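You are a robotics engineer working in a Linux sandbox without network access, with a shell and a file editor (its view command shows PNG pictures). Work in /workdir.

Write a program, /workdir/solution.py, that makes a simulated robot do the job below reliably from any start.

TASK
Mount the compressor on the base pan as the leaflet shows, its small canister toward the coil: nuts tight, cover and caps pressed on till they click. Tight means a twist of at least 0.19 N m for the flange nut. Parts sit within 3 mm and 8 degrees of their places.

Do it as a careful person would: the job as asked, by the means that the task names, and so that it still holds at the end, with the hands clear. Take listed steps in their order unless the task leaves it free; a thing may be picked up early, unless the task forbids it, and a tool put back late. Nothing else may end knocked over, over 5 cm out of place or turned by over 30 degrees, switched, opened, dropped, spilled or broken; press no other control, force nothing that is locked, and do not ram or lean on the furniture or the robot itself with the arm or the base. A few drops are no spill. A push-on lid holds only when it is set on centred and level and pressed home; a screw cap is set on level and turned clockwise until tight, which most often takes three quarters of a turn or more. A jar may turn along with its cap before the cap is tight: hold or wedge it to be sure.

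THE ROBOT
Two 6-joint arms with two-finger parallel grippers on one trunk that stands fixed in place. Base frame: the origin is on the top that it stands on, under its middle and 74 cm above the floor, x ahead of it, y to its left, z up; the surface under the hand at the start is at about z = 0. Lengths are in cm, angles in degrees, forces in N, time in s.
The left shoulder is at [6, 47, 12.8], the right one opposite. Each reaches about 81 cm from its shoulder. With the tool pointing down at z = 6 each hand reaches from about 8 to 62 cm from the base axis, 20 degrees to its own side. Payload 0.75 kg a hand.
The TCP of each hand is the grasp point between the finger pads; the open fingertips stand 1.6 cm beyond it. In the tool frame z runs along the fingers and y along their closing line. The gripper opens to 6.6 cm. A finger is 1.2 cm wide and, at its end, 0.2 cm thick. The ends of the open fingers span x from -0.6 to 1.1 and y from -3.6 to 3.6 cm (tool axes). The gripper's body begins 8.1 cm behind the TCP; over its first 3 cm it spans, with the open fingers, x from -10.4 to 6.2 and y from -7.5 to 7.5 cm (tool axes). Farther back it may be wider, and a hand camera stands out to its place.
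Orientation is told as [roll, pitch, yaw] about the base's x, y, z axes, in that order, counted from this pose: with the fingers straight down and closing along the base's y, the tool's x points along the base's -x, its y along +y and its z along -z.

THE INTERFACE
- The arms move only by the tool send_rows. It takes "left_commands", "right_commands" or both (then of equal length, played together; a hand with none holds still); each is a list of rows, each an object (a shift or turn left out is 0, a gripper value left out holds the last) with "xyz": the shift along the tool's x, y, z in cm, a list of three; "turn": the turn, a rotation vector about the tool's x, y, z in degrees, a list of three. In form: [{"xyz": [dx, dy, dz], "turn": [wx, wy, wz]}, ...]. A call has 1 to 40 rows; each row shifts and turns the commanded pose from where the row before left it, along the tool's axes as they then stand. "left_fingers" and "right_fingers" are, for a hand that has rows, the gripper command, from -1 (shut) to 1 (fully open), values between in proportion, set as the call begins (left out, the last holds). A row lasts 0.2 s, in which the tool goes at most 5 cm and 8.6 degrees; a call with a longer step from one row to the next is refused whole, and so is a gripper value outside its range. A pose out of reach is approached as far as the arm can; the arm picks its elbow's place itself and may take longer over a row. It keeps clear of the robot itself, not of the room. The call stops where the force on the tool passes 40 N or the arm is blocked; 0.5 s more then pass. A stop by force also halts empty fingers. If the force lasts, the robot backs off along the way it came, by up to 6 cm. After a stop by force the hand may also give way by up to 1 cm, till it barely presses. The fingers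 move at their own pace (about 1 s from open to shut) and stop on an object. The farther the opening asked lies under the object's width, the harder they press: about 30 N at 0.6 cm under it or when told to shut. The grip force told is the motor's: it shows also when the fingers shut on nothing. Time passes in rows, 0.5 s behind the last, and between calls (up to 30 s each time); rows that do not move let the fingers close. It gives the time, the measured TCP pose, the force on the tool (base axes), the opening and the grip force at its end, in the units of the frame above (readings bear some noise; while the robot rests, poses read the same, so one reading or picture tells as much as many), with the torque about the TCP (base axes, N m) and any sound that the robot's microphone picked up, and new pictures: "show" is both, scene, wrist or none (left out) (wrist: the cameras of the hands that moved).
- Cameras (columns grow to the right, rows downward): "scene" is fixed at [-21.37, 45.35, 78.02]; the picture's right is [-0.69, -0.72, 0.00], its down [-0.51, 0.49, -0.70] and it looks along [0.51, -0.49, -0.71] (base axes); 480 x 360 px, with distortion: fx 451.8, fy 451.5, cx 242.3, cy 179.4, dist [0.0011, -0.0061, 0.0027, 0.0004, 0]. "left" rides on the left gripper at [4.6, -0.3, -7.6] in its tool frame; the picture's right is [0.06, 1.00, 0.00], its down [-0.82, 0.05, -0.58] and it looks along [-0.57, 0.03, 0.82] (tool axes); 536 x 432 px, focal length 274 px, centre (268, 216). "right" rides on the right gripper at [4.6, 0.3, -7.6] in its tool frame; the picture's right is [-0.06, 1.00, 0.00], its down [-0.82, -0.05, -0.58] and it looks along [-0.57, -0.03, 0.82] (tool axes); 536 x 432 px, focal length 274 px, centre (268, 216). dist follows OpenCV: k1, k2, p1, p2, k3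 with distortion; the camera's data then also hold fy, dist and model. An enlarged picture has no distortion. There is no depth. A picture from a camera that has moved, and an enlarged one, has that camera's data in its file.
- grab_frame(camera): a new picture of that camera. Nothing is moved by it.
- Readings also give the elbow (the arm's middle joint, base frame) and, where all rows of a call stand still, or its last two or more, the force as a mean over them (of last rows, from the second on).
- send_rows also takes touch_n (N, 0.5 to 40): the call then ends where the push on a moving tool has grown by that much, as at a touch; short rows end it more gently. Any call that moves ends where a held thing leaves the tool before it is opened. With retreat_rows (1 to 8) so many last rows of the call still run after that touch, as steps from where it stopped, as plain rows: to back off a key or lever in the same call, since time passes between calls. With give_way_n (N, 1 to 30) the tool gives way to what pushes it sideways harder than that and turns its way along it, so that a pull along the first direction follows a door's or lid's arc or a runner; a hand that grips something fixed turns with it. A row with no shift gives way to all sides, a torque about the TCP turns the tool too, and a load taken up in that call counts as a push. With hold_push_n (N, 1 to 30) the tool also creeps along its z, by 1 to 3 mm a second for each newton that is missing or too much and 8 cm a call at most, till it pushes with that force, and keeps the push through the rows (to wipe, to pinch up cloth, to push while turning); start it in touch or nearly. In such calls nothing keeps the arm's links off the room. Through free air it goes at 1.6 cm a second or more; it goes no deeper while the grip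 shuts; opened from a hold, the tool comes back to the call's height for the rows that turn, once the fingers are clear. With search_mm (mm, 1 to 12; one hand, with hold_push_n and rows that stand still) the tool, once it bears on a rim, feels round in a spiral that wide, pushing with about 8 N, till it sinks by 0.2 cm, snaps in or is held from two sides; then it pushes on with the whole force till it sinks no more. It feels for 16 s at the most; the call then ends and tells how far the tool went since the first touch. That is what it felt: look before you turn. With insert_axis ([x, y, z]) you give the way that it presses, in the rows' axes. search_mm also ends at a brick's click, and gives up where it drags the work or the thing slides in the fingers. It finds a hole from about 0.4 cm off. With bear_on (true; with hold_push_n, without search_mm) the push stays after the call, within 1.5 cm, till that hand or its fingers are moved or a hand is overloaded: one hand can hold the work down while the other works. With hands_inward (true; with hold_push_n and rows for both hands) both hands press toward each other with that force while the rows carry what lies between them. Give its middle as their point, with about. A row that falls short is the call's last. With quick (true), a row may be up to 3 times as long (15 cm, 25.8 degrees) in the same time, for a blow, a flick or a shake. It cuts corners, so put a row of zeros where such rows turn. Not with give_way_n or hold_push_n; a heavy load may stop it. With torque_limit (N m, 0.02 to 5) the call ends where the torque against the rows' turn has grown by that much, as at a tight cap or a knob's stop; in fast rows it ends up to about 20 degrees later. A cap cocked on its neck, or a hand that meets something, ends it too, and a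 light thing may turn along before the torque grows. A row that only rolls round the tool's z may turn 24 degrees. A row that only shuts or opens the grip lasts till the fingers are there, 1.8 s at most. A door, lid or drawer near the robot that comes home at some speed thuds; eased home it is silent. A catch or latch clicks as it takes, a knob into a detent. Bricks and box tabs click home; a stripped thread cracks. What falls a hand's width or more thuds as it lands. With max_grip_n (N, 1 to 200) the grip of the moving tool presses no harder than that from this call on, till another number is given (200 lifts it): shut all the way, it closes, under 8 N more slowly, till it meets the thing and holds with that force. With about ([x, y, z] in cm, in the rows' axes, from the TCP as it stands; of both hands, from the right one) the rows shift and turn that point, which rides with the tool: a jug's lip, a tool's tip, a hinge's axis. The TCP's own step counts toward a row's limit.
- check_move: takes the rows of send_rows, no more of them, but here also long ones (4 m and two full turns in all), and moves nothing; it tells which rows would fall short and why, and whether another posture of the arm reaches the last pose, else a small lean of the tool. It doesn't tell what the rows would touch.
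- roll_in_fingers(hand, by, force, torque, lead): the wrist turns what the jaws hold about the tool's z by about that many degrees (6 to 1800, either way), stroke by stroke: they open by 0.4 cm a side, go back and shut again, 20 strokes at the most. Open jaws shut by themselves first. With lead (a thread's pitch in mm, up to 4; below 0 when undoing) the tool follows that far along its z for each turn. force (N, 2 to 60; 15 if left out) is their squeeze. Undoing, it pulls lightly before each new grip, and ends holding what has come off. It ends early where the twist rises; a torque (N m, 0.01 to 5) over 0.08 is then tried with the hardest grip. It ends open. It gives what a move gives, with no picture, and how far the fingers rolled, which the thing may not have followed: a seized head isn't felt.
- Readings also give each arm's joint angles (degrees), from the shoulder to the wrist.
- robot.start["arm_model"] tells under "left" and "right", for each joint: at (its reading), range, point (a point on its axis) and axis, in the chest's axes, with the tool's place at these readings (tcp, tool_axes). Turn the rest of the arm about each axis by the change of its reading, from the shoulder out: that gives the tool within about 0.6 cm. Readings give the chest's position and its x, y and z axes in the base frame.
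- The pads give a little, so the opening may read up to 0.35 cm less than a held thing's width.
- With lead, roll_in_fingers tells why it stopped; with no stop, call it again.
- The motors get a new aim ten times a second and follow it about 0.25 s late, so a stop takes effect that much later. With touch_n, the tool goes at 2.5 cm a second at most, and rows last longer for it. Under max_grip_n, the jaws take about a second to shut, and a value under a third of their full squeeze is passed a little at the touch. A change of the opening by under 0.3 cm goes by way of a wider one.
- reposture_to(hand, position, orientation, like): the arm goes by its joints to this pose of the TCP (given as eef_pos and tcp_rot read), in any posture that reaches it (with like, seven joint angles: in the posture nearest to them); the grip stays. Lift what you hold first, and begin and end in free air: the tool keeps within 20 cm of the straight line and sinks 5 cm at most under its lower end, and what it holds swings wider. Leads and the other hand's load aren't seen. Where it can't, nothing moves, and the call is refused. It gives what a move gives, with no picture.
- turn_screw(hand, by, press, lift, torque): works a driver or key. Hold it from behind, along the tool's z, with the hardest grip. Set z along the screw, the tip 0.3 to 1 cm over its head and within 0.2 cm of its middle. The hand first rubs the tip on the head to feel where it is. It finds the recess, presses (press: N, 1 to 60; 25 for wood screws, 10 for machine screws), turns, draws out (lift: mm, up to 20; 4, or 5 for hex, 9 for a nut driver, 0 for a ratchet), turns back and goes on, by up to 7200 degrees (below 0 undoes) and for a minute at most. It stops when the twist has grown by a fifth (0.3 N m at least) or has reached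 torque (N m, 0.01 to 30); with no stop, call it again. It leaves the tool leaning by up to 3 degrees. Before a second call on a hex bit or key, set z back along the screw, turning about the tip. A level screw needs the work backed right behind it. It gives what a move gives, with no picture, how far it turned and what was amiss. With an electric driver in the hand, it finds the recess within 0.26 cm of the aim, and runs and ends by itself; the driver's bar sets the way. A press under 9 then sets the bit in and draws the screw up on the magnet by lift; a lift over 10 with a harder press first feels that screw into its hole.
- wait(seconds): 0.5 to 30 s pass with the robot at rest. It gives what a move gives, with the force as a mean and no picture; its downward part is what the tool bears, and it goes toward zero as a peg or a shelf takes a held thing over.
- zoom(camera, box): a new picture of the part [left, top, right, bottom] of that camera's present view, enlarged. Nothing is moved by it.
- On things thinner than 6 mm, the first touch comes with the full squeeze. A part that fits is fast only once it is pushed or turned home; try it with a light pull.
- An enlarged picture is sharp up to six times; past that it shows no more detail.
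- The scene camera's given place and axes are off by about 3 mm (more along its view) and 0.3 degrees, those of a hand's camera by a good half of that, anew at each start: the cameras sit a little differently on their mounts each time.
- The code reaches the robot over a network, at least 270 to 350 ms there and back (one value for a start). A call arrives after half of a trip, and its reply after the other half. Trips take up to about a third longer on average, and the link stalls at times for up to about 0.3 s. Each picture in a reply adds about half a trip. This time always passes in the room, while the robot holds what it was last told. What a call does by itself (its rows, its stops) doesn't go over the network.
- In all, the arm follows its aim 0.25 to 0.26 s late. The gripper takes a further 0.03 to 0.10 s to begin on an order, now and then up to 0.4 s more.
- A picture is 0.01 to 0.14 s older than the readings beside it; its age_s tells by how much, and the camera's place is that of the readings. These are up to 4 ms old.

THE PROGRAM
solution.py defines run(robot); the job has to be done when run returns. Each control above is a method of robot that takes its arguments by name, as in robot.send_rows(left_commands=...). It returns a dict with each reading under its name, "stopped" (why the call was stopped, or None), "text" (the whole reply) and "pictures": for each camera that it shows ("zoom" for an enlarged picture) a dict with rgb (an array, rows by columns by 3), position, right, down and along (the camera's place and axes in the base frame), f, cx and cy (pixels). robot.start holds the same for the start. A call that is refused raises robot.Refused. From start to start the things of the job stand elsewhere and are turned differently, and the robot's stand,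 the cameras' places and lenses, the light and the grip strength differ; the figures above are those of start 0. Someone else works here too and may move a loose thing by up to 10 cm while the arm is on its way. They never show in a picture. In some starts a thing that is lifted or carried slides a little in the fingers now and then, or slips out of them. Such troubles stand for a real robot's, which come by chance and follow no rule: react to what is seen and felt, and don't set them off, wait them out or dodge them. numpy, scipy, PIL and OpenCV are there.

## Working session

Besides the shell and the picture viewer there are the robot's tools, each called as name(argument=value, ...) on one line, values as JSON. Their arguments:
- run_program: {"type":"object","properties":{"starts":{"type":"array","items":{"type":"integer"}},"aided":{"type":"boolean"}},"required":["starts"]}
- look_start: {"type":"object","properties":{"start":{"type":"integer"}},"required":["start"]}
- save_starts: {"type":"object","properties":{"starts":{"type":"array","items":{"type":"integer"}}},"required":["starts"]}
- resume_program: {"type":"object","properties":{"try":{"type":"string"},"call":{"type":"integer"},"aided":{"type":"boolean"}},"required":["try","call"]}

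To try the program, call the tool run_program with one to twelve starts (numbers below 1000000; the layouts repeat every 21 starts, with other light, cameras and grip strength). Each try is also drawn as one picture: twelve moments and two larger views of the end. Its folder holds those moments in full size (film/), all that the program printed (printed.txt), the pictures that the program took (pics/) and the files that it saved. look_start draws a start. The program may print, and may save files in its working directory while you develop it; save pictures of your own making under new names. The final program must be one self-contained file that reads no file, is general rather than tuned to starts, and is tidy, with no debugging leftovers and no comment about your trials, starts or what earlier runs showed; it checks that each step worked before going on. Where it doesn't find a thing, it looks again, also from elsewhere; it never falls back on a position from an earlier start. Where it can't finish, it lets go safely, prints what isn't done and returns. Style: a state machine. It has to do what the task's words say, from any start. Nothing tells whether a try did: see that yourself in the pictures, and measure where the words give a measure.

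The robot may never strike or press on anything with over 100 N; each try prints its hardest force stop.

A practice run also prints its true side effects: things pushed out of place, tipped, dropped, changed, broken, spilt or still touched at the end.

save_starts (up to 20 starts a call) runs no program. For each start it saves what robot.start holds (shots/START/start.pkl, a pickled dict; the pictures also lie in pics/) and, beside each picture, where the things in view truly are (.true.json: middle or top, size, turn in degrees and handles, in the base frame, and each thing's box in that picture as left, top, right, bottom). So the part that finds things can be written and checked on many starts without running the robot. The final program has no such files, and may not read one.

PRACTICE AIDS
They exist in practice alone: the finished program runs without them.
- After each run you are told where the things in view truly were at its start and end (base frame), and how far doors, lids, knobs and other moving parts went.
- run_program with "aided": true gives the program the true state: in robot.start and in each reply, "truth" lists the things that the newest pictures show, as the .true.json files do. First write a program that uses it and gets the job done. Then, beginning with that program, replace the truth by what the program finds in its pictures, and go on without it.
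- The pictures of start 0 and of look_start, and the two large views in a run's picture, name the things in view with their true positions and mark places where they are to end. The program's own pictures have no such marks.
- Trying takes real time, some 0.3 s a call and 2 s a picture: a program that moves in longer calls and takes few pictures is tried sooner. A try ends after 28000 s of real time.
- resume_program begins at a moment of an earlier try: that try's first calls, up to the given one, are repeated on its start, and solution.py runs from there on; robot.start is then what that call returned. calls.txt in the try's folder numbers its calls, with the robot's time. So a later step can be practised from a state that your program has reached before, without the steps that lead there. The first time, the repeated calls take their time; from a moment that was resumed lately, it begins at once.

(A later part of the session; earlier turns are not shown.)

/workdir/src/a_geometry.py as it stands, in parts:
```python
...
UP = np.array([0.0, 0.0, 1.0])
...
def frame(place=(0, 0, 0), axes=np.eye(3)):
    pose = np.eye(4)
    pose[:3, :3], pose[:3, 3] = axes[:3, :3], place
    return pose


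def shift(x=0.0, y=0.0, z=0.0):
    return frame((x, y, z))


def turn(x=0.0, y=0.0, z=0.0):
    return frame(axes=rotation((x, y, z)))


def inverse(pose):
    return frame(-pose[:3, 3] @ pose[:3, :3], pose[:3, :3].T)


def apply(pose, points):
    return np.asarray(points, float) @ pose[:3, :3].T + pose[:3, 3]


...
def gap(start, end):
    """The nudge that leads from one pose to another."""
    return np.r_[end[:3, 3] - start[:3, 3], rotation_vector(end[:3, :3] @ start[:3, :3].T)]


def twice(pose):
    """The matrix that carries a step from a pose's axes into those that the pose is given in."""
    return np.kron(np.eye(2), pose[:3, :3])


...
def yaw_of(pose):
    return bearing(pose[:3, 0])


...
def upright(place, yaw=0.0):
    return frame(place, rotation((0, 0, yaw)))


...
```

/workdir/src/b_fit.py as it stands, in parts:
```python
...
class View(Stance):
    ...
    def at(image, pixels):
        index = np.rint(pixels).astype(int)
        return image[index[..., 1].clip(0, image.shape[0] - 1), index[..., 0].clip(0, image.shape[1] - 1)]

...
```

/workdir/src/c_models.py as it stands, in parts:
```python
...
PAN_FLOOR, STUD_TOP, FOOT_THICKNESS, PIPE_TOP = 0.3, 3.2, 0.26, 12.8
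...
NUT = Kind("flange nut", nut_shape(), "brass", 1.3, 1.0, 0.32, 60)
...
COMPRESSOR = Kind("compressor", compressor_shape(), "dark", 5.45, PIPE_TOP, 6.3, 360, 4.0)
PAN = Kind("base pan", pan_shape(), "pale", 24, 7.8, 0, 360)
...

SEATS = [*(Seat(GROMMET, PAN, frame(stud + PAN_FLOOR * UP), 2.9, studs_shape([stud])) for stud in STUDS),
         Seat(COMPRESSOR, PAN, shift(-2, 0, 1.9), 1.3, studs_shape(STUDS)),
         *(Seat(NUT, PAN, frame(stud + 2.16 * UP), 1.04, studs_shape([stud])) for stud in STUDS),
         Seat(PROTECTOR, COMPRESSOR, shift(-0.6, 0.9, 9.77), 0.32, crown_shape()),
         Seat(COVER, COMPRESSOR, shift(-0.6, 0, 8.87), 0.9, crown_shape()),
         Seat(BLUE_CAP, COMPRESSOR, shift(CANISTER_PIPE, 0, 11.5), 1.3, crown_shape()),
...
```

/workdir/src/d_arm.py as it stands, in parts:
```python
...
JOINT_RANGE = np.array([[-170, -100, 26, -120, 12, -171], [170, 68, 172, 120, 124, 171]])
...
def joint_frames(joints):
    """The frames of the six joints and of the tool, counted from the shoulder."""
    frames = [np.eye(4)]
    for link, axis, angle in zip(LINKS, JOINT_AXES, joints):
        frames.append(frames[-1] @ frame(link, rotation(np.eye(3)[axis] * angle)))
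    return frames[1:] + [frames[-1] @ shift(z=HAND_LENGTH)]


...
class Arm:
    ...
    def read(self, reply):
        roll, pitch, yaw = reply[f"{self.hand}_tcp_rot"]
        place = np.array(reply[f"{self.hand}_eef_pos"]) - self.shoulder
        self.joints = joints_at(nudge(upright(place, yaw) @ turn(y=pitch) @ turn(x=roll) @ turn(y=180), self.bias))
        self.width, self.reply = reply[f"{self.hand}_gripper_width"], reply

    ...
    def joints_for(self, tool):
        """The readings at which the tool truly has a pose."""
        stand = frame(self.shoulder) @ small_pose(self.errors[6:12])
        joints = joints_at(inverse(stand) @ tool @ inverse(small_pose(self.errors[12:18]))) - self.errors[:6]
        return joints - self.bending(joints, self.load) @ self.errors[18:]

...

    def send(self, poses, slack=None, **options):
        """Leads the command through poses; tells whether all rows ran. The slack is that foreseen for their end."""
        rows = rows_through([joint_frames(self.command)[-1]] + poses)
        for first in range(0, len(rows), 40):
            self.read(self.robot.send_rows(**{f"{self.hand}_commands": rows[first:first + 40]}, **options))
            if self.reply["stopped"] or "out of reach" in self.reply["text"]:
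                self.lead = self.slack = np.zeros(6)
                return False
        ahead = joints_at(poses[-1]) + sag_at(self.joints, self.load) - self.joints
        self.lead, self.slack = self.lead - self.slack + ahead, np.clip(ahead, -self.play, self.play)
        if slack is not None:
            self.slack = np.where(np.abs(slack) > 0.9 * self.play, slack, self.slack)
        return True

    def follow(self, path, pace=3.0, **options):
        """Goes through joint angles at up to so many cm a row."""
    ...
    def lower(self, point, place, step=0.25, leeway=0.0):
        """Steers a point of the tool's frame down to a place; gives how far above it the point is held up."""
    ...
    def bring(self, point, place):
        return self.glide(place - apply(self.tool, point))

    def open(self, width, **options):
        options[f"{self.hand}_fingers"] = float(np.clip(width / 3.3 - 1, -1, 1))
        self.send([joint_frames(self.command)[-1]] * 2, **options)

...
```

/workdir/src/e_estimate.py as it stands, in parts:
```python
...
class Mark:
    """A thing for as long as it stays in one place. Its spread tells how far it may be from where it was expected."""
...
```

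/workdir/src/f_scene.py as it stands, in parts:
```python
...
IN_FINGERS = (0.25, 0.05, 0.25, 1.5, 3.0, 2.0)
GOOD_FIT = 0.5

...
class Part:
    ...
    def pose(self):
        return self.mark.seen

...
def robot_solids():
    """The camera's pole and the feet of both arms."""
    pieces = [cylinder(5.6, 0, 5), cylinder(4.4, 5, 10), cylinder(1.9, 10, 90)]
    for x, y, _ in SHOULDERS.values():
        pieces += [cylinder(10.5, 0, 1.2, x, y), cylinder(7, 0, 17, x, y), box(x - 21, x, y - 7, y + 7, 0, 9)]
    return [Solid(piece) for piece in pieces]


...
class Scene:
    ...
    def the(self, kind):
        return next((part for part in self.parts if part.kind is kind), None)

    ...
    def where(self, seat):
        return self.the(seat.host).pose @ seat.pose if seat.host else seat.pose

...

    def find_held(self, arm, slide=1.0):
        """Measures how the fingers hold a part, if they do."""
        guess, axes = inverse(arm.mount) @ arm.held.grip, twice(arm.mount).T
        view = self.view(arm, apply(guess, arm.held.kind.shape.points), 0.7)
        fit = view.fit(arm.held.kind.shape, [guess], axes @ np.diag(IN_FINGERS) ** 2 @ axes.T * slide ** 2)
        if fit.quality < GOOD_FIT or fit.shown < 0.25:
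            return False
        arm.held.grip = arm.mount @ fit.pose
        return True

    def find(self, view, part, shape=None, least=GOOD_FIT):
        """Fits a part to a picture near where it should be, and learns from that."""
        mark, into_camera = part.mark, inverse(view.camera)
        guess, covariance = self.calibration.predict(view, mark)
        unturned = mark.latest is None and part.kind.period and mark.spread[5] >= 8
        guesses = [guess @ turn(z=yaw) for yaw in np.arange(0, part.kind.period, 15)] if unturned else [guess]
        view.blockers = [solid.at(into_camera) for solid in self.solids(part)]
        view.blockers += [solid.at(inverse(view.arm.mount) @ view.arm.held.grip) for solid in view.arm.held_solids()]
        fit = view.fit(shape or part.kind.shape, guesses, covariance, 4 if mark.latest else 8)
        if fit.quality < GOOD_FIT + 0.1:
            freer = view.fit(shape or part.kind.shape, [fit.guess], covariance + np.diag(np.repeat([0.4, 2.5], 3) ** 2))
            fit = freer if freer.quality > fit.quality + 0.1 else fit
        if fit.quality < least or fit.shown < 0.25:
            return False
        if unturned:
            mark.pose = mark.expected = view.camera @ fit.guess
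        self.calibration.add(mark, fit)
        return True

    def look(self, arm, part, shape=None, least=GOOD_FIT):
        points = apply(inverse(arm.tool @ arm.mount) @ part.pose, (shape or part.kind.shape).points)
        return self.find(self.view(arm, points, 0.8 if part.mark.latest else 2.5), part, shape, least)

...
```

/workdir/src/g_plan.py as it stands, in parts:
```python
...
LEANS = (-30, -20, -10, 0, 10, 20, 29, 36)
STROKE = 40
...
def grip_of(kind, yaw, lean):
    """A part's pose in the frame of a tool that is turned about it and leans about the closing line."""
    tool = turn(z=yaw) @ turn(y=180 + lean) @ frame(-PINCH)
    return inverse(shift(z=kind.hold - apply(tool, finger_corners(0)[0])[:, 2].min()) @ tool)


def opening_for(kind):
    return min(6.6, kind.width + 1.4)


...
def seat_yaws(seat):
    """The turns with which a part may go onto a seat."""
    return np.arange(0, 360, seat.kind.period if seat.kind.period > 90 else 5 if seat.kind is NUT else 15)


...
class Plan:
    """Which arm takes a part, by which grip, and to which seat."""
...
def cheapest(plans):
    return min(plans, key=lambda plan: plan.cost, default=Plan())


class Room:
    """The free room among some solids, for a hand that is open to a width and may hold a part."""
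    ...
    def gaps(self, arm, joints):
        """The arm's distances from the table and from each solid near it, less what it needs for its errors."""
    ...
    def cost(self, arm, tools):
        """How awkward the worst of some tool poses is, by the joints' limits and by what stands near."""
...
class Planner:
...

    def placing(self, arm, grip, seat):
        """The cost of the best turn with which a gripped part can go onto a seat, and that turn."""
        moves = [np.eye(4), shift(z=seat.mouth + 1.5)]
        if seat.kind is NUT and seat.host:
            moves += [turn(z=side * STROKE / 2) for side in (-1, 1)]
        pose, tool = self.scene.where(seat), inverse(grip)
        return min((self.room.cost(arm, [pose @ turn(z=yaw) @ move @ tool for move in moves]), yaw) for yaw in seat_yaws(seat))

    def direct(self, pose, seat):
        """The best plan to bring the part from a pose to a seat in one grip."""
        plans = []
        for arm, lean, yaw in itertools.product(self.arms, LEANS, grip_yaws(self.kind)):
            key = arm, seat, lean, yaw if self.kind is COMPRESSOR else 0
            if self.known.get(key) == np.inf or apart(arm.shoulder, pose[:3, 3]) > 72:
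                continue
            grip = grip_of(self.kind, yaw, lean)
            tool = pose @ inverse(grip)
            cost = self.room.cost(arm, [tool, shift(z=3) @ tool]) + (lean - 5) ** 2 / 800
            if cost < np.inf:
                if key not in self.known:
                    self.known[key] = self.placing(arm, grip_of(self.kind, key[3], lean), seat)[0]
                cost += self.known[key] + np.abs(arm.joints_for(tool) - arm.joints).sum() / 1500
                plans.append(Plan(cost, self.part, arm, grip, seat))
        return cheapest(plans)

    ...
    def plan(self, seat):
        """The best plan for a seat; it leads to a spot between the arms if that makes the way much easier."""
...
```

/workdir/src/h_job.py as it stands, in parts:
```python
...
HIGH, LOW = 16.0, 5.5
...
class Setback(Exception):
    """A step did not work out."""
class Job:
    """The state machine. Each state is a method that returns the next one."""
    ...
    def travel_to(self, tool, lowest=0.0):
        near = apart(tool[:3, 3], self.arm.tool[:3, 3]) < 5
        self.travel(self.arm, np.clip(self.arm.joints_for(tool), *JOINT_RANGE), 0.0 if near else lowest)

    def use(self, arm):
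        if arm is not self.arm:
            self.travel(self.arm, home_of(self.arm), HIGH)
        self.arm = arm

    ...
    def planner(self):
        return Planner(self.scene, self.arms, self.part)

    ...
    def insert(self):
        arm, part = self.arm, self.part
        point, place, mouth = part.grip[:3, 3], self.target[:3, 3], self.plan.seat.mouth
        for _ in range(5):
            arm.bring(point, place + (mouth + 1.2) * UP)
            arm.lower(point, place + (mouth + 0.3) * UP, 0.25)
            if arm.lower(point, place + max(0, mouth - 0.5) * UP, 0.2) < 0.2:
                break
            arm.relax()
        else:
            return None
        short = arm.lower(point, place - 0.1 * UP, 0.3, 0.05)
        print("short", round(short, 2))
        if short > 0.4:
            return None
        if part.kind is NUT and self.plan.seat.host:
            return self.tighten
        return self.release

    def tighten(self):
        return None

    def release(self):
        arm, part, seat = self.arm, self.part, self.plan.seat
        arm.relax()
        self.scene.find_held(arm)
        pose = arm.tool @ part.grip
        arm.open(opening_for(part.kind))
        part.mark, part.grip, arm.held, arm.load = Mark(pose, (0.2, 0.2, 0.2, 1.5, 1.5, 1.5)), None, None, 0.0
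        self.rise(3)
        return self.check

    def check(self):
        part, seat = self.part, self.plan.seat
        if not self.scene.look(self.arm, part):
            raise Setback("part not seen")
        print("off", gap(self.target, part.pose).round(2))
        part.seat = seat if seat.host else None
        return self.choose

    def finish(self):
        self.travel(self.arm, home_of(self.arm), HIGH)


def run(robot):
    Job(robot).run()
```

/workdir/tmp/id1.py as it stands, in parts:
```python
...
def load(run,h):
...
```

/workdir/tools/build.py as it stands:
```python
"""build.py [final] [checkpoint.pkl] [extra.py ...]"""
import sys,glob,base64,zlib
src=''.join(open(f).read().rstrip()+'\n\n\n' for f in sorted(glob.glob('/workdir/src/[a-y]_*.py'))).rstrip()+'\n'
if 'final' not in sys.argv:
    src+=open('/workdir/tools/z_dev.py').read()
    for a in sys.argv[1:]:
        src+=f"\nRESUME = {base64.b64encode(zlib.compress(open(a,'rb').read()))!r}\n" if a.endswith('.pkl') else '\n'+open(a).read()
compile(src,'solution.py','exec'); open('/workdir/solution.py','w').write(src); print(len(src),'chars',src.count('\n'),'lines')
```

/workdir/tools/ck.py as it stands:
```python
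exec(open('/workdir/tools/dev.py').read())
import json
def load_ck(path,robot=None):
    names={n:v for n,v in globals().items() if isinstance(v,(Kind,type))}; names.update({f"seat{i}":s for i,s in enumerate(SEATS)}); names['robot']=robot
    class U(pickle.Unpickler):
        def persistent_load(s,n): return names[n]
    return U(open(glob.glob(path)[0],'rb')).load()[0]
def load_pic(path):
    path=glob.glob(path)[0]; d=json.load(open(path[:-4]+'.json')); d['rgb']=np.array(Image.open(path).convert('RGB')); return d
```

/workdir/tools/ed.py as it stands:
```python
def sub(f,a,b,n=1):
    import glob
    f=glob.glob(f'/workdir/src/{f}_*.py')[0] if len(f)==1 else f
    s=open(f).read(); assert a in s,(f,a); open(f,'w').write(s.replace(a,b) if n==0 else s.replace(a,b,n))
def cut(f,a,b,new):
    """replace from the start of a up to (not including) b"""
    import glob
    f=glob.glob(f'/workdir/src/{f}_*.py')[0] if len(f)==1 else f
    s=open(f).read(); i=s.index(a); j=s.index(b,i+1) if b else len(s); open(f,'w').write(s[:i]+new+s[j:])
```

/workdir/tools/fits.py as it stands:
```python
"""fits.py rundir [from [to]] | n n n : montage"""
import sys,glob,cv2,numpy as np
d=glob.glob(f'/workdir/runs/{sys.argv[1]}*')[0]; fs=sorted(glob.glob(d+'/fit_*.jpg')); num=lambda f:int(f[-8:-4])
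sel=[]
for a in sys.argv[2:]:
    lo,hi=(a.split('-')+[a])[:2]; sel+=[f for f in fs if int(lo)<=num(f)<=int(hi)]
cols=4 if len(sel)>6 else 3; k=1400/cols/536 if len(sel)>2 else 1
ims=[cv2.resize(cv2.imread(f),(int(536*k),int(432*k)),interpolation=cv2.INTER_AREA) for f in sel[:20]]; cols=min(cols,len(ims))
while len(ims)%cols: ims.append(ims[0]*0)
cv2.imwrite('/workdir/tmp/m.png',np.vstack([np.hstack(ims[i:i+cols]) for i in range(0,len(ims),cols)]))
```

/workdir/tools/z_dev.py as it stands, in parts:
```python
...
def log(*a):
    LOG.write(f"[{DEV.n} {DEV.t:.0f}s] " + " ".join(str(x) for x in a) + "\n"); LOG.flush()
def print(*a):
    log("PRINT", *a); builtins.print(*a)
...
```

```bash
cd /workdir && cat > tmp/tturn.py <<'E'
exec(open('/workdir/tools/ck.py').read())
job=load_ck('runs/031*/ck_0283_insert.pkl'); sc=job.scene
print(job.arms[0].errors[:6], job.arms[1].errors[:6], gap(sc.where(SEATS[3]),sc.the(COMPRESSOR).pose))
P=upright((31,0,.28)); C=P@SEATS[3].pose@shift(z=.1)
solids=robot_solids()+[s.at(P) for s in PAN.shape.solids]+[s.at(C) for s in COMPRESSOR.shape.solids]
room=Room(solids,2.3)
seat=SEATS[4]
print('    ',''.join(f'{y//10:3d}' for y in range(0,360,10)))
for arm in job.arms:
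    for lean in (-45,-38,-30,-20,-10,0,10,20,29,36,45):
        row=''
        for y in range(0,360,10):
            j=arm.joints_for(P@seat.pose@shift(z=.1)@inverse(grip_of(NUT,y,lean)))
            sp=np.minimum(j-JOINT_RANGE[0],JOINT_RANGE[1]-j); g=room.gaps(arm,j).min()
            row+='  .' if g<-.6 else f' J{sp.argmin()}' if sp.min()<0 else f'{g*10:3.0f}'
        print(f'{lean:4d}',row)
    print()
E
python3 tmp/tturn.py; python3 -c "
import pickle;d=pickle.load(open('/workdir/shots/8/start.pkl','rb'));print([j['range'] for j in d['arm_model']['left']['joints']] if 'joints' in d['arm_model']['left'] else d['arm_model']['left'].keys())"
```

```text
[-0.093 -0.261  0.512 -0.368  0.155 -1.462] [-0.19  -0.202  0.869  1.455 -2.329  5.133] [ 0.064 -0.048  0.292 -0.109 -0.155 -0.141]
       0  1  2  3  4  5  6  7  8  9 10 11 12 13 14 15 16 17 18 19 20 21 22 23 24 25 26 27 28 29 30 31 32 33 34 35
 -45   .  .  .  .  .  .  .  .  .  .  .  .  .  .  .  .  .  .  .  .  .  .  .  . -5  1  2  2  2 J4 J4 J4  2 -3  .  .
 -38   .  .  .  .  .  .  .  .  .  .  .  .  .  .  .  .  .  .  .  .  .  .  .  . -4  2  2  2  2  2 J4  2 -2 -5  .  .
 -30   .  .  .  .  .  .  .  .  .  .  .  .  .  .  .  .  .  . -4 -4 -6 -6  . -5 -1  2  2  2  2  2  2 -4 -6  .  .  .
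 -20   .  .  .  .  .  .  .  .  .  .  .  .  .  .  .  .  .  . -5 -6 -2 -3 -3  0  2  2  2  2  2 -2 -5 -5  .  .  .  .
 -10   .  .  .  .  .  .  .  .  .  .  .  .  .  .  .  .  .  .  .  . -5 -6 -6  . -3 -1 -3 -3  .  .  .  .  .  .  .  .
   0   .  .  . -5 -6  .  .  . -5  .  .  .  .  .  .  .  .  .  .  .  .  .  .  .  .  .  .  .  .  .  .  .  .  .  .  .
  10  -5 -4 -3 -4 -5 -3  . -5 -3 -5 -5 -4 J5  .  .  .  .  .  .  .  .  .  .  .  .  .  .  .  .  .  .  .  .  .  .  .
  20  -6 -3 -3 -3 -3 -3 -1  2  2  2  2  2 J5 -2 -5  .  .  .  .  .  .  .  .  .  .  .  .  .  .  .  .  .  .  .  .  .
  29  -5 -5  .  .  .  . -4  2  2  2  2  2 J5  1 -2 -5  .  .  .  .  .  .  .  .  .  .  .  .  .  .  .  .  .  .  .  .
  36   .  .  .  .  .  .  .  1  2  2  2  2 J5  2  0 -3  .  .  .  .  .  .  .  .  .  .  .  .  .  .  .  .  .  .  .  .
  45   .  .  .  .  .  .  . -1  2  2  2 J4 J3 J4  2  1 -6  .  .  .  .  .  .  .  .  .  .  .  .  .  .  .  .  .  .  .

 -45   .  .  .  .  .  .  .  .  .  .  .  .  .  .  .  .  .  .  .  .  .  .  .  .  .  .  .  .  .  .  .  .  .  .  .  .
 -38   .  .  .  .  .  .  .  .  .  .  .  .  .  .  .  .  .  .  .  .  .  .  .  .  .  .  .  .  .  .  .  .  .  .  .  .
 -30   .  .  .  .  .  .  .  .  .  .  .  .  .  .  .  .  .  .  .  .  .  .  .  .  .  .  .  .  .  .  .  .  .  .  .  .
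 -20   .  .  .  .  .  .  .  .  .  .  .  .  .  .  .  .  .  .  .  .  .  .  .  .  .  .  .  .  .  .  .  .  .  .  .  .
 -10   .  .  .  .  .  .  .  .  .  .  .  .  .  .  .  .  .  .  .  .  .  .  .  .  .  .  .  .  .  .  .  .  .  .  .  .
   0   .  .  . J2 J2  .  .  . J2  .  .  .  .  .  .  .  .  .  .  .  .  .  .  .  .  .  .  .  .  .  .  .  .  .  .  .
  10   .  .  .  .  .  .  .  .  .  .  .  .  .  .  .  .  .  .  .  .  .  .  .  .  .  .  .  .  .  .  .  .  .  .  .  .
  20   .  .  .  .  .  .  .  .  .  .  .  .  .  .  .  .  .  .  .  .  .  .  .  .  .  .  .  .  .  .  .  .  .  .  .  .
  29   .  .  .  .  .  .  .  .  .  .  .  .  .  .  .  .  .  .  .  .  .  .  .  .  .  .  .  .  .  .  .  .  .  .  .  .
  36   .  .  .  .  .  .  .  .  .  .  .  .  .  .  .  .  .  .  .  .  .  .  .  .  .  .  .  .  .  .  .  .  .  .  .  .
  45   .  .  .  .  .  .  .  .  .  .  .  .  .  .  .  . -6  .  .  .  .  .  .  .  .  .  .  .  .  .  .  .  .  .  .  .

dict_keys(['at', 'range', 'point', 'axis', 'slides', 'tcp', 'tool_axes'])
```

View /workdir/runs/032_start8/film.png

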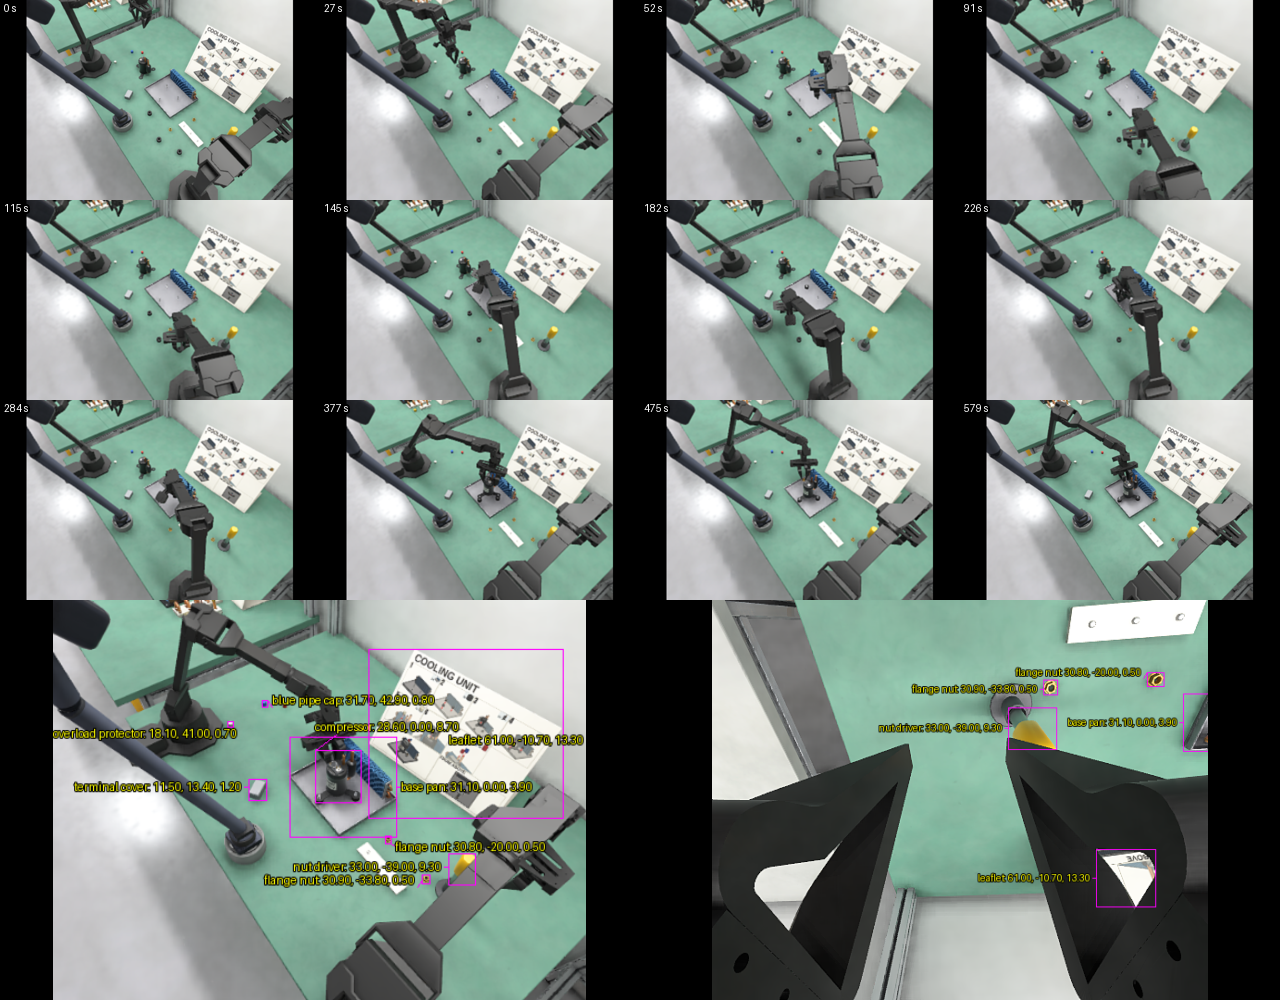

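```bash
cd /workdir; for d in runs/013_* runs/016_* runs/031* runs/033*; do echo $d $(ls -l --time-style=+%T $d/pics | awk 'NR>1{print $6}' | sort | sed -n '1p;$p') $(tail -1 $d/calls.txt | cut -c1-60); done; sed -n 320,330p runs/033*/calls.txt | cut -c1-150; tools/mv 033 340 345
```

```text
runs/013_start14 00:00:00 00:00:00 24 54.4 s send_rows
runs/013_start17 00:00:00 00:00:00 24 51.0 s send_rows
runs/013_start3 00:00:00 00:00:00 24 51.6 s send_rows
runs/013_start5 00:00:00 00:00:00 24 54.0 s send_rows
runs/013_start6 00:00:00 00:00:00 24 54.8 s send_rows
runs/013_start9 00:00:00 00:00:00 24 53.8 s send_rows
runs/016_start0 00:00:00 00:00:00 46 65.4 s send_rows
runs/016_start4 00:00:00 00:00:00 46 68.4 s send_rows
runs/016_start8 00:00:00 00:00:00 46 61.8 s send_rows
runs/031_start8 00:00:00 00:00:00 298 495.1 s send_rows
runs/033_start8 00:00:00 00:00:00 694 1270.6 s send_rows
320 535.4 s send_rows
321 536.9 s send_rows
322 539.3 s send_rows
323 541.9 s send_rows
324 544.1 s send_rows
325 545.1 s send_rows
326 546.6 s send_rows
327 549.5 s send_rows
328 551.9 s send_rows
329 554.1 s send_rows
330 555.4 s wait
340 l rows2 [0. 0. 0. 0. 0. 0.] {'left_fingers': -0.3030303030303031} pos[31.46 4.88 5.26] F[-0.4 1.5 1.2] T[0.02 0.07 0.09] w2.32 g0.0
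341 l rows7 [0.53 -0.78 0.54 -20.3 1.1 -34.4 ] pos[31.27 4.67 5.02] F[-2.4 8.6 1.0] T[0.02 -0.05 -0.1] w2.32 g0.0
342 l rows1 [-0.82 0.06 -0.24 0. 0. 0. ] pos[31.28 4.57 5.24] F[-2.3 6.4 -1.4] T[-0.09 -0.08 0.01] w2.32 g0.1
 glide [0.08 0.05 0.12] went [0.01 -0.1 0.22 0.08 0.03 -0.05] lead [0.56 -0.04 -0.3 -0.84 0.22 0.86]
343 l rows2 [0. 0. 0. 0. 0. 0.] {'left_fingers': -1.0} pos[31.45 4.53 5.51] F[-1.2 2.8 1.2] T[0.03 0.05 0.06] w0.0 g25.6
344 l rows8 [-0.1 0.61 -0.02 20.5 -0.6 34.2 ] {'torque_limit': 0.2} pos[31.47 4.96 5.19] F[2.8 -8.6 -1.8] T[0.07 -0.04 0.04] w0.0 g26.0
345 l rows2 [0. 0. 0. 0. 0. 0.] {'left_fingers': -0.3030303030303031} pos[31.47 4.91 5.21] F[-0.9 1.2 0.2] T[0.04 0.09 0.1] w2.31 g0.2
```

```bash
cd /workdir && cat > tmp/e.py <<'E'
exec(open('tools/ed.py').read())
sub('d','''    def send(self, poses, slack=None, **options):
        """Leads the command through poses; tells whether all rows ran. The slack is that foreseen for their end."""
''','''    def send(self, poses, slack=None, width=None, **options):
        """Leads the command through poses; tells whether all rows ran. The slack is that foreseen for their end."""
        if width is not None:
            options[f"{self.hand}_fingers"] = float(np.clip(width / 3.3 - 1, -1, 1))
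''')
sub('d','''        options[f"{self.hand}_fingers"] = float(np.clip(width / 3.3 - 1, -1, 1))
        self.send([joint_frames(self.command)[-1]] * 2, **options)''','''        self.send([joint_frames(self.command)[-1]] * 2, width=width, **options)''')
sub('c','frame(stud + PAN_FLOOR * UP), 2.9,','frame(stud + 0.45 * UP), 2.75,')
sub('c','shift(-2, 0, 1.9), 1.3,','shift(-2, 0, 2.05), 1.15,')
sub('c','frame(stud + 2.16 * UP), 1.04,','frame(stud + 2.31 * UP), 0.89,')
cut('g','    def placing(self','    def direct(self','''    def placing(self, arm, grip, seat, stroke=0):
        """The cost of the best turn with which a gripped part can go onto a seat and be turned there, and that turn."""
        moves = [shift(z=seat.mouth + 1.5)] + [upright(0.15 * UP, yaw) for yaw in {0, -stroke / 2, stroke / 2}]
        pose, tool = self.scene.where(seat), inverse(grip)
        return min((self.room.cost(arm, [pose @ turn(z=yaw) @ move @ tool for move in moves]), yaw) for yaw in seat_yaws(seat))

    def turning(self, seat):
        """The best plan to turn a nut that sits on its stud."""
        grips = [grip_of(self.kind, 0, lean) for lean in LEANS]
        return cheapest([Plan(self.placing(arm, grip, seat, STROKE)[0] + 4 * grip[0, 2] ** 2, self.part, arm, grip, seat)
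                         for arm in self.arms for grip in grips])

''')
cut('f','    def find_held(self','    def find(self','''    def find_near(self, arm, kind, pose, spread):
        """Measures a part's pose in a tool's frame, where it is known to some spread; gives None if it is not there."""
        guess, axes = inverse(arm.mount) @ pose, twice(arm.mount).T
        view = self.view(arm, apply(guess, kind.shape.points), 0.7)
        fit = view.fit(kind.shape, [guess], axes @ spread @ spread.T @ axes.T)
        return arm.mount @ fit.pose if fit.quality > GOOD_FIT and fit.shown > 0.25 else None

    def find_held(self, arm, slide=1.0):
        """Measures how the fingers hold a part, if they do."""
        grip = self.find_near(arm, arm.held.kind, arm.held.grip, slide * np.diag(IN_FINGERS))
        if grip is not None:
            arm.held.grip = grip
        return grip is not None

    def find_on_stud(self, arm, nut):
        """Measures a nut that stands between the open fingers."""
        into_tool = inverse(arm.tool)
        pose = self.find_near(arm, NUT, into_tool @ nut.pose, twice(into_tool) * (0.15, 0.15, 0.08, 0.2, 0.2, 25))
        if pose is not None:
            nut.mark = Mark(upright(apply(arm.tool, pose[:3, 3]), yaw_of(arm.tool @ pose)), SEATED)
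        return pose is not None

    def shake(self, move=np.eye(4)):
        """Allows for the pan having been pushed a little, with all that is mounted on it."""
        pan = self.the(PAN)
        pan.mark = Mark(move @ pan.pose, SHAKEN)
        for seat, part in itertools.product(SEATS, self.parts):
            if part.seat is seat:
                part.mark = Mark(self.where(seat), SEATED)

''')
sub('f','GOOD_FIT = 0.5','''SHAKEN, SEATED = (0.25, 0.25, 0.1, 0.2, 0.2, 1.0), (0.3, 0.3, 0.2, 1.0, 1.0, 1.5)
GOOD_FIT = 0.5''')
sub('h','''        short = arm.lower(point, place - 0.1 * UP, 0.3, 0.05)
        print("short", round(short, 2))
        if short > 0.4:
            return None
        if part.kind is NUT and self.plan.seat.host:
            return self.tighten
        return self.release

    def tighten(self):
        return None
''','''        if part.kind is NUT and self.plan.seat.host:
            return self.release
        short = arm.lower(point, place - 0.1 * UP, 0.3, 0.05)
        print("short", round(short, 2))
        if short > 0.4:
            return None
        return self.release

    def straddle(self):
        """Brings the open fingers round a nut that sits on its stud."""
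        self.plan = self.planner.turning(self.goal)
        if self.plan.cost == np.inf:
            raise Setback("there is no room to turn the nut")
        self.use(self.plan.arm)
        arm, nut, point = self.arm, self.part, self.plan.grip[:3, 3]
        self.yaw = self.planner.placing(arm, self.plan.grip, self.goal, STROKE)[1]
        arm.open(opening_for(NUT))
        self.travel_to(shift(z=1.6) @ self.wrench(0), HIGH)
        if not self.scene.look(arm, nut):
            raise Setback("the nut is not on its stud")
        arm.bring(point, nut.pose[:3, 3] + 1.4 * UP)
        if arm.lower(point, nut.pose[:3, 3], 0.45) > 0.25:
            raise Setback("the fingers did not get round the nut")
        return self.tighten

    def wrench(self, angle):
        return frame(self.part.pose[:3, 3], self.target) @ turn(z=angle) @ inverse(self.plan.grip)

    def swing(self, end, width, **options):
        """Sets the fingers to a width and then turns the hand about the stud."""
        arm = self.arm
        start = yaw_of(inverse(self.target) @ arm.tool @ self.plan.grip)
        angles = np.linspace(start, end, 2 + int(abs(end - start) / 7.5))[1:]
        return arm.follow([arm.joints] * 2 + [arm.joints_for(self.wrench(angle)) for angle in angles], width=width, **options)

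    def tighten(self):
        arm, nut, point = self.arm, self.part, self.plan.grip[:3, 3]
        for stroke in range(5):
            arm.slack = arm.lead
            self.swing(STROKE / 2, NUT.width + 1)
            if stroke == 0 and not self.scene.find_on_stud(arm, nut):
                raise Setback("the nut is not between the fingers")
            if np.linalg.norm(apply(arm.tool, point) - nut.pose[:3, 3]) > 0.2:
                arm.bring(point, nut.pose[:3, 3])
            arm.lead = arm.slack
            if not self.swing(-STROKE / 2, 0, torque_limit=0.2):
                return None
            if not 1.05 < arm.width < 1.8:
                raise Setback("the fingers missed the nut")
        return self.tighten
''')
sub('h','''        part.seat = seat if seat.host else None
        return self.choose''','''        if part.kind is NUT and seat.host:
            self.scene.shake()
            return self.straddle
        part.seat = seat if seat.host else None
        self.scene.shake()
        return self.choose''')
E
python3 tmp/e.py; cat > exp/x6.py <<'E'
_swing=Job.swing
def swing(self,end,width,**k):
    arm=self.arm; r=_swing(self,end,width,**k); tq=np.array(arm.reply[arm.hand+'_torque'])
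    log('SW',end,r,'w',arm.width,'e',apply(arm.tool,self.plan.grip[:3,3])-self.part.pose[:3,3],'T',tq,round(tq@arm.tool[:3,2],2),'lead',arm.lead); return r
Job.swing=swing
def STOP(job,name): return DEV.n>283+220
E
python3 tools/build.py runs/031_start8/ck_0283_insert.pkl exp/x6.py
```

```text
267831 chars 1662 lines
```

resume_program(try="031_start8", call=283, aided=true)

```text
start 8: the program ran to its end; ended at 749 s after 138 calls; force stops 0; side effects: none; picture: runs/034_start8/film.png
truly, at the start (base frame, cm): compressor middle [29.0, 24.8, 6.4], turned -174.0 degrees; rubber grommet middle [14.2, -3.3, 0.8], turned -8.0 degrees; rubber grommet middle [13.5, -29.0, 0.8], turned 123.0 degrees; rubber grommet middle [9.4, -18.3, 0.8], turned -144.0 degrees; overload protector middle [18.1, 41.0, 0.7], turned 86.0 degrees; flange nut middle [30.8, -20.0, 0.5], turned -156.0 degrees; flange nut middle [30.9, -33.8, 0.5], turned -163.0 degrees; flange nut middle [17.3, -17.1, 0.5], turned 56.0 degrees; terminal cover middle [11.5, 13.4, 1.2], turned -146.0 degrees; red pipe cap middle [36.8, 38.2, 0.8], turned -4.0 degrees; blue pipe cap middle [31.7, 42.9, 0.8], turned 107.0 degrees; nut driver middle [33.0, -39.0, 9.3], turned -90.0 degrees; base pan middle [31.0, 0.0, 3.9], turned -90.0 degrees; leaflet middle [61.0, -10.7, 13.3], turned -81.0 degrees
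truly, at the end (base frame, cm): compressor middle [26.6, 2.6, 8.7], turned -83.0 degrees; rubber grommet middle [21.3, 2.0, 1.5], turned 119.0 degrees; rubber grommet middle [29.3, 8.1, 1.5], turned -80.0 degrees; overload protector middle [18.1, 41.0, 0.7], turned 86.0 degrees; flange nut middle [30.8, -20.0, 0.5], turned -156.0 degrees; flange nut middle [30.9, -33.8, 0.5], turned -163.0 degrees; flange nut middle [29.4, 8.1, 3.3], turned 29.0 degrees; terminal cover middle [11.5, 13.4, 1.2], turned -146.0 degrees; base pan middle [29.1, 3.0, 3.9], turned -83.0 degrees; nut driver middle [33.0, -39.0, 9.3], turned -90.0 degrees; leaflet middle [61.0, -10.7, 13.3], turned -81.0 degrees
off [-0.02  0.09  0.25  0.38 -0.04 -0.12]
tighten: the nut is not between the fingers
```

```bash
cd /workdir; W=170 tools/lg 034 | grep -v "SW\|STATE tighten"; tools/lg 034 | grep SW | tail -8
```

```text
[283] STATE insert flange nut left w1.55
[289] lower 5 miss [0.04 0. 0.08] lead [0.43 0.57 0.61 -0.19 -0.24 0.43]
[295] lower 6 miss [-0.01 -0.02 -0.17] lead [-0.34 1.29 0.86 -0.19 -1. 0.33]
[295] STATE release flange nut left w1.58
[298] fit flange nut q0.75 s0.81 at[31.73 4.46 2.99] yaw-0.3 tilt0.7 truth[31.9, 5.1, 3.9] yaw22.0 tilt0 err[-0.17 -0.64 -0.41]
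[300] STATE check flange nut left w2.67
[302] fit flange nut q0.67 s1.00 at[31.77 4.5 2.85] yaw-0.3 tilt0.4 truth[31.9, 5.1, 3.8] yaw22.0 tilt0 err[-0.13 -0.6 -0.45]
[302] PRINT off [-0.02 0.09 0.25 0.38 -0.04 -0.12]
[302] STATE straddle flange nut left w2.67
[306] fit flange nut q0.80 s1.00 at[31.73 4.35 2.82] yaw-0.2 tilt0.6 truth[31.9, 5.1, 3.8] yaw22.0 tilt0 err[-0.17 -0.76 -0.48]
[311] lower 4 miss [0.03 0. 0.11] lead [0.36 0.77 0.47 -0.19 -0.1 0.4 ]
[314] fit flange nut q0.79 s1.00 at[31.76 4.41 2.91] yaw51.2 tilt0.6 truth[31.9, 5.1, 3.8] yaw22.0 tilt0 err[-0.13 -0.69 -0.39]
[327] fit flange nut q0.53 s0.98 at[31.35 4.79 2.94] yaw33.4 tilt0.1 truth[31.5, 5.6, 3.8] yaw-175.0 tilt0 err[-0.15 -0.81 -0.36]
[341] fit flange nut q0.79 s1.00 at[31.06 5.19 2.95] yaw-28.4 tilt0.1 truth[31.2, 5.9, 3.7] yaw2.0 tilt0 err[-0.14 -0.71 -0.25]
[356] fit flange nut q0.77 s1.00 at[30.79 5.55 2.93] yaw-88.8 tilt0.2 truth[30.9, 6.2, 3.6] yaw-179.0 tilt0 err[-0.11 -0.65 -0.17]
[369] fit flange nut q0.77 s1.00 at[30.57 5.82 2.93] yaw-93.6 tilt0.2 truth[30.7, 6.5, 3.6] yaw-4.0 tilt0 err[-0.13 -0.68 -0.17]
[382] fit flange nut q0.77 s0.97 at[30.25 6.06 2.85] yaw-20.7 tilt0.1 truth[30.4, 6.7, 3.5] yaw-169.0 tilt0 err[-0.15 -0.64 -0.15]
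[395] fit flange nut q0.80 s1.00 at[29.93 6.48 2.79] yaw-53.4 tilt0.2 truth[30.1, 7.1, 3.5] yaw36.0 tilt0 err[-0.17 -0.62 -0.21]
[408] fit flange nut q0.79 s1.00 at[29.56 6.91 2.75] yaw-52.8 tilt0.3 truth[29.7, 7.5, 3.4] yaw-142.0 tilt0 err[-0.14 -0.59 -0.15]
[421] fit flange nut q0.44 s1.00 at[29.37 7.34 2.77] yaw-45.5 tilt0.3 truth[29.4, 8.1, 3.3] yaw29.0 tilt0 err[-0.04 -0.76 -0.03]
[421] PRINT tighten: the nut is not between the fingers
[412] SW -20.0 True w 1.38 e [-0.24 0.07 0.04] T [0.01 -0.19 0.08] 0.02 lead [0.52 0.87 -0.68 -0.59 -0.17 0.67]
[413] SW 20.0 True w 2.29 e [0.07 0.02 0.04] T [0.08 0.08 -0.04] 0.02 lead [-0.45 -0.61 0.63 0.47 -0.22 -0.5 ]
[414] SW -20.0 True w 1.22 e [-0.27 0.03 0.03] T [0.02 -0.11 0.05] 0.0 lead [0.67 0.8 -0.51 -0.94 -0.26 1. ]
[415] SW 20.0 True w 2.3 e [-0.08 -0.01 -0.01] T [-0.01 -0.04 -0.01] 0.02 lead [-0.18 -0.55 0.35 0.13 0.14 -0.75]
[416] SW -20.0 True w 1.34 e [-0.34 -0. 0.02] T [-0.05 -0.2 0.1 ] 0.01 lead [0.62 0.71 -0.46 -0.57 -0.47 0.94]
[417] SW 20.0 True w 2.31 e [-0.03 -0.1 -0.06] T [0.11 0.05 -0.06] 0.05 lead [-0.17 -0.91 1.02 -0.17 -0.66 0.33]
[418] SW -20.0 True w 1.36 e [-0.52 -0.02 -0.01] T [0.09 -0.11 0.07] -0.02 lead [0.86 0.88 -0.82 -0.5 -0.09 0.5 ]
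[419] SW 20.0 True w 2.33 e [0.05 0.12 0.01] T [0.05 0.07 -0.04] 0.01 lead [-0.45 -0.46 0.28 0.35 0.09 -0.4 ]
```

```bash
cd /workdir && python3 tools/fits.py 034 298-314 327 369 408 421; tools/lg 034 | grep "SW" | sed -n 1,24p; tools/mv 034 330 334
```

```text
[312] SW 20.0 True w 2.26 e [-0.16 -0.12 0.23] T [0.08 0.09 -0.05] 0.02 lead [-0.33 -0.46 0.71 1.4 -0.54 -1.36]
[316] SW -20.0 True w 1.63 e [0.06 0.01 -0.08] T [0.01 -0.17 0.06] 0.02 lead [0.38 0.6 -0.44 -0.63 0.22 0.93]
[317] SW 20.0 True w 2.33 e [0.1 -0.09 -0.01] T [0.06 0.09 -0.04] 0.01 lead [-0.3 -0.9 0.95 -0.14 -0.36 0.24]
[318] SW -20.0 True w 1.64 e [-0.22 0.11 -0.01] T [-0.04 -0.17 0.08] 0.01 lead [0.58 1.01 -0.92 -0.71 0.21 0.7 ]
[319] SW 20.0 True w 2.33 e [-0.06 0.04 0.03] T [0.07 0.05 -0.03] 0.02 lead [-0.32 -0.46 0.14 0.58 0.34 -0.69]
[320] SW -20.0 True w 1.57 e [-0.26 0.03 0.02] T [0.06 -0.09 0.04] -0.0 lead [0.7 0.85 -0.49 -1.06 -0.22 0.88]
[321] SW 20.0 True w 2.3 e [0.04 -0.04 -0.01] T [0.07 0.05 -0.08] 0.06 lead [-0.26 -0.86 0.95 -0.22 -0.59 -0.26]
[322] SW -20.0 True w 1.57 e [-0.35 0.04 -0.01] T [0.12 -0.15 0.07] -0.01 lead [0.71 1.02 -0.98 -0.55 0.23 0.68]
[323] SW 20.0 True w 2.25 e [-0.06 -0.03 -0.05] T [0.08 0.09 -0.04] 0.01 lead [-0.13 -0.66 0.31 -0.14 0.35 0.29]
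[324] SW -20.0 True w 1.55 e [-0.55 0.08 -0.08] T [0.04 -0.16 0.07] 0.01 lead [0.88 0.98 -0.95 -0.86 -0.11 0.69]
[325] SW 20.0 True w 2.27 e [0.08 -0.01 0.04] T [0.05 0.03 -0.03] 0.02 lead [-0.45 -0.69 0.64 0.62 -0.13 -1.09]
[329] SW -20.0 True w 1.61 e [-0.11 0.04 -0.04] T [0.07 -0.11 0.07] -0.02 lead [0.33 0.53 -0.25 -0.45 -0.53 0.41]
[330] SW 20.0 True w 2.27 e [-0.19 -0.08 -0.06] T [0.05 0.02 -0.04] 0.04 lead [-0.27 -0.7 0.4 1.38 0.05 -1.69]
[332] SW -20.0 True w 1.56 e [-0.11 -0.06 0.08] T [0.04 -0.15 0.05] 0.02 lead [0.52 0.79 -0.45 -0.5 0.02 0.82]
[333] SW 20.0 True w 2.27 e [0.06 -0. 0.04] T [0.06 0.1 -0.07] 0.03 lead [-0.44 -0.62 0.48 0.68 0.08 -0.85]
[334] SW -20.0 True w 1.55 e [-0.24 0.01 0.03] T [0. -0.19 0.04] 0.05 lead [0.63 0.88 -0.62 -0.71 -0.05 0.93]
[335] SW 20.0 True w 2.27 e [-0.09 -0.02 -0.05] T [0.04 0.03 -0.06] 0.05 lead [-0.21 -0.63 0.26 0.38 0.33 -0.3 ]
[336] SW -20.0 True w 1.58 e [-0.32 0.07 -0.11] T [-0.01 -0.12 0.07] -0.01 lead [0.81 0.69 -0.41 -1.5 -0.35 1.38]
[337] SW 20.0 True w 2.27 e [0.09 -0.01 0.07] T [0.12 0.06 -0.02] 0.02 lead [-0.43 -0.73 0.91 0.31 -0.61 -0.84]
[338] SW -20.0 True w 1.56 e [-0.41 -0.02 0.01] T [0.06 -0.16 0.06] 0.01 lead [0.84 0.92 -0.71 -0.83 -0.03 1. ]
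[339] SW 20.0 True w 2.26 e [-0.05 0.01 -0.06] T [0.07 0.01 -0.01] 0.02 lead [-0.12 -0.66 0.4 -0.45 0.11 0.62]
[343] SW -20.0 True w 1.58 e [-0.18 0.1 -0.05] T [0.07 -0.08 0.07] -0.03 lead [0.52 0.88 -0.83 -0.64 0.16 0.44]
[344] SW 20.0 True w 2.26 e [-0.1 0.01 -0.02] T [0.09 0.05 -0.09] 0.07 lead [-0.18 -0.56 0.28 0.16 0.19 -0.6 ]
[345] SW -20.0 True w 1.54 e [-0.27 0.11 -0.03] T [0.06 -0.17 0.05] 0.03 lead [0.6 0.82 -0.61 -0.94 -0.29 1.14]
330 l rows8 [0.56 1.23 -0.44 19.3 -0.1 -34.9 ] {'left_fingers': -0.3030303030303031} pos[30.86 5.89 4.63] F[4.6 -6.0 -2.2] T[0.05 0.02 -0.04] w2.27 g0.1
331 l rows1 [0.41 -0.74 0.16 0. 0. 0. ] pos[31.07 5.96 4.78] F[-4.5 3.6 -2.3] T[-0.04 -0.06 0.04] w2.27 g0.0
 glide [0.19 0.08 0.06] went [0.21 0.07 0.15 0.34 -0.05 -0.21] lead [0.43 0.08 -0.55 0.27 0.05 -0.37]
332 l rows8 [-0.56 -0.59 0.49 -18.9 0.1 34.5 ] {'torque_limit': 0.2 'left_fingers': -1.0} pos[31.5 6.05 4.69] F[-7.1 5.7 2.2] T[0.04 -0.15 0.05] w1.56 g33.2
333 l rows8 [0.56 1.23 -0.44 19.3 -0.1 -34.9 ] {'left_fingers': -0.3030303030303031} pos[31.1 5.97 4.73] F[5.1 -6.6 -2.6] T[0.06 0.1 -0.07] w2.27 g0.0
334 l rows8 [-0.17 -1.09 0.69 -19.1 -0.2 35. ] {'torque_limit': 0.2 'left_fingers': -1.0} pos[31.37 6.12 4.65] F[-9.6 9.8 4.7] T[0.0 -0.19 0.04] w1.55 g32.6
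```

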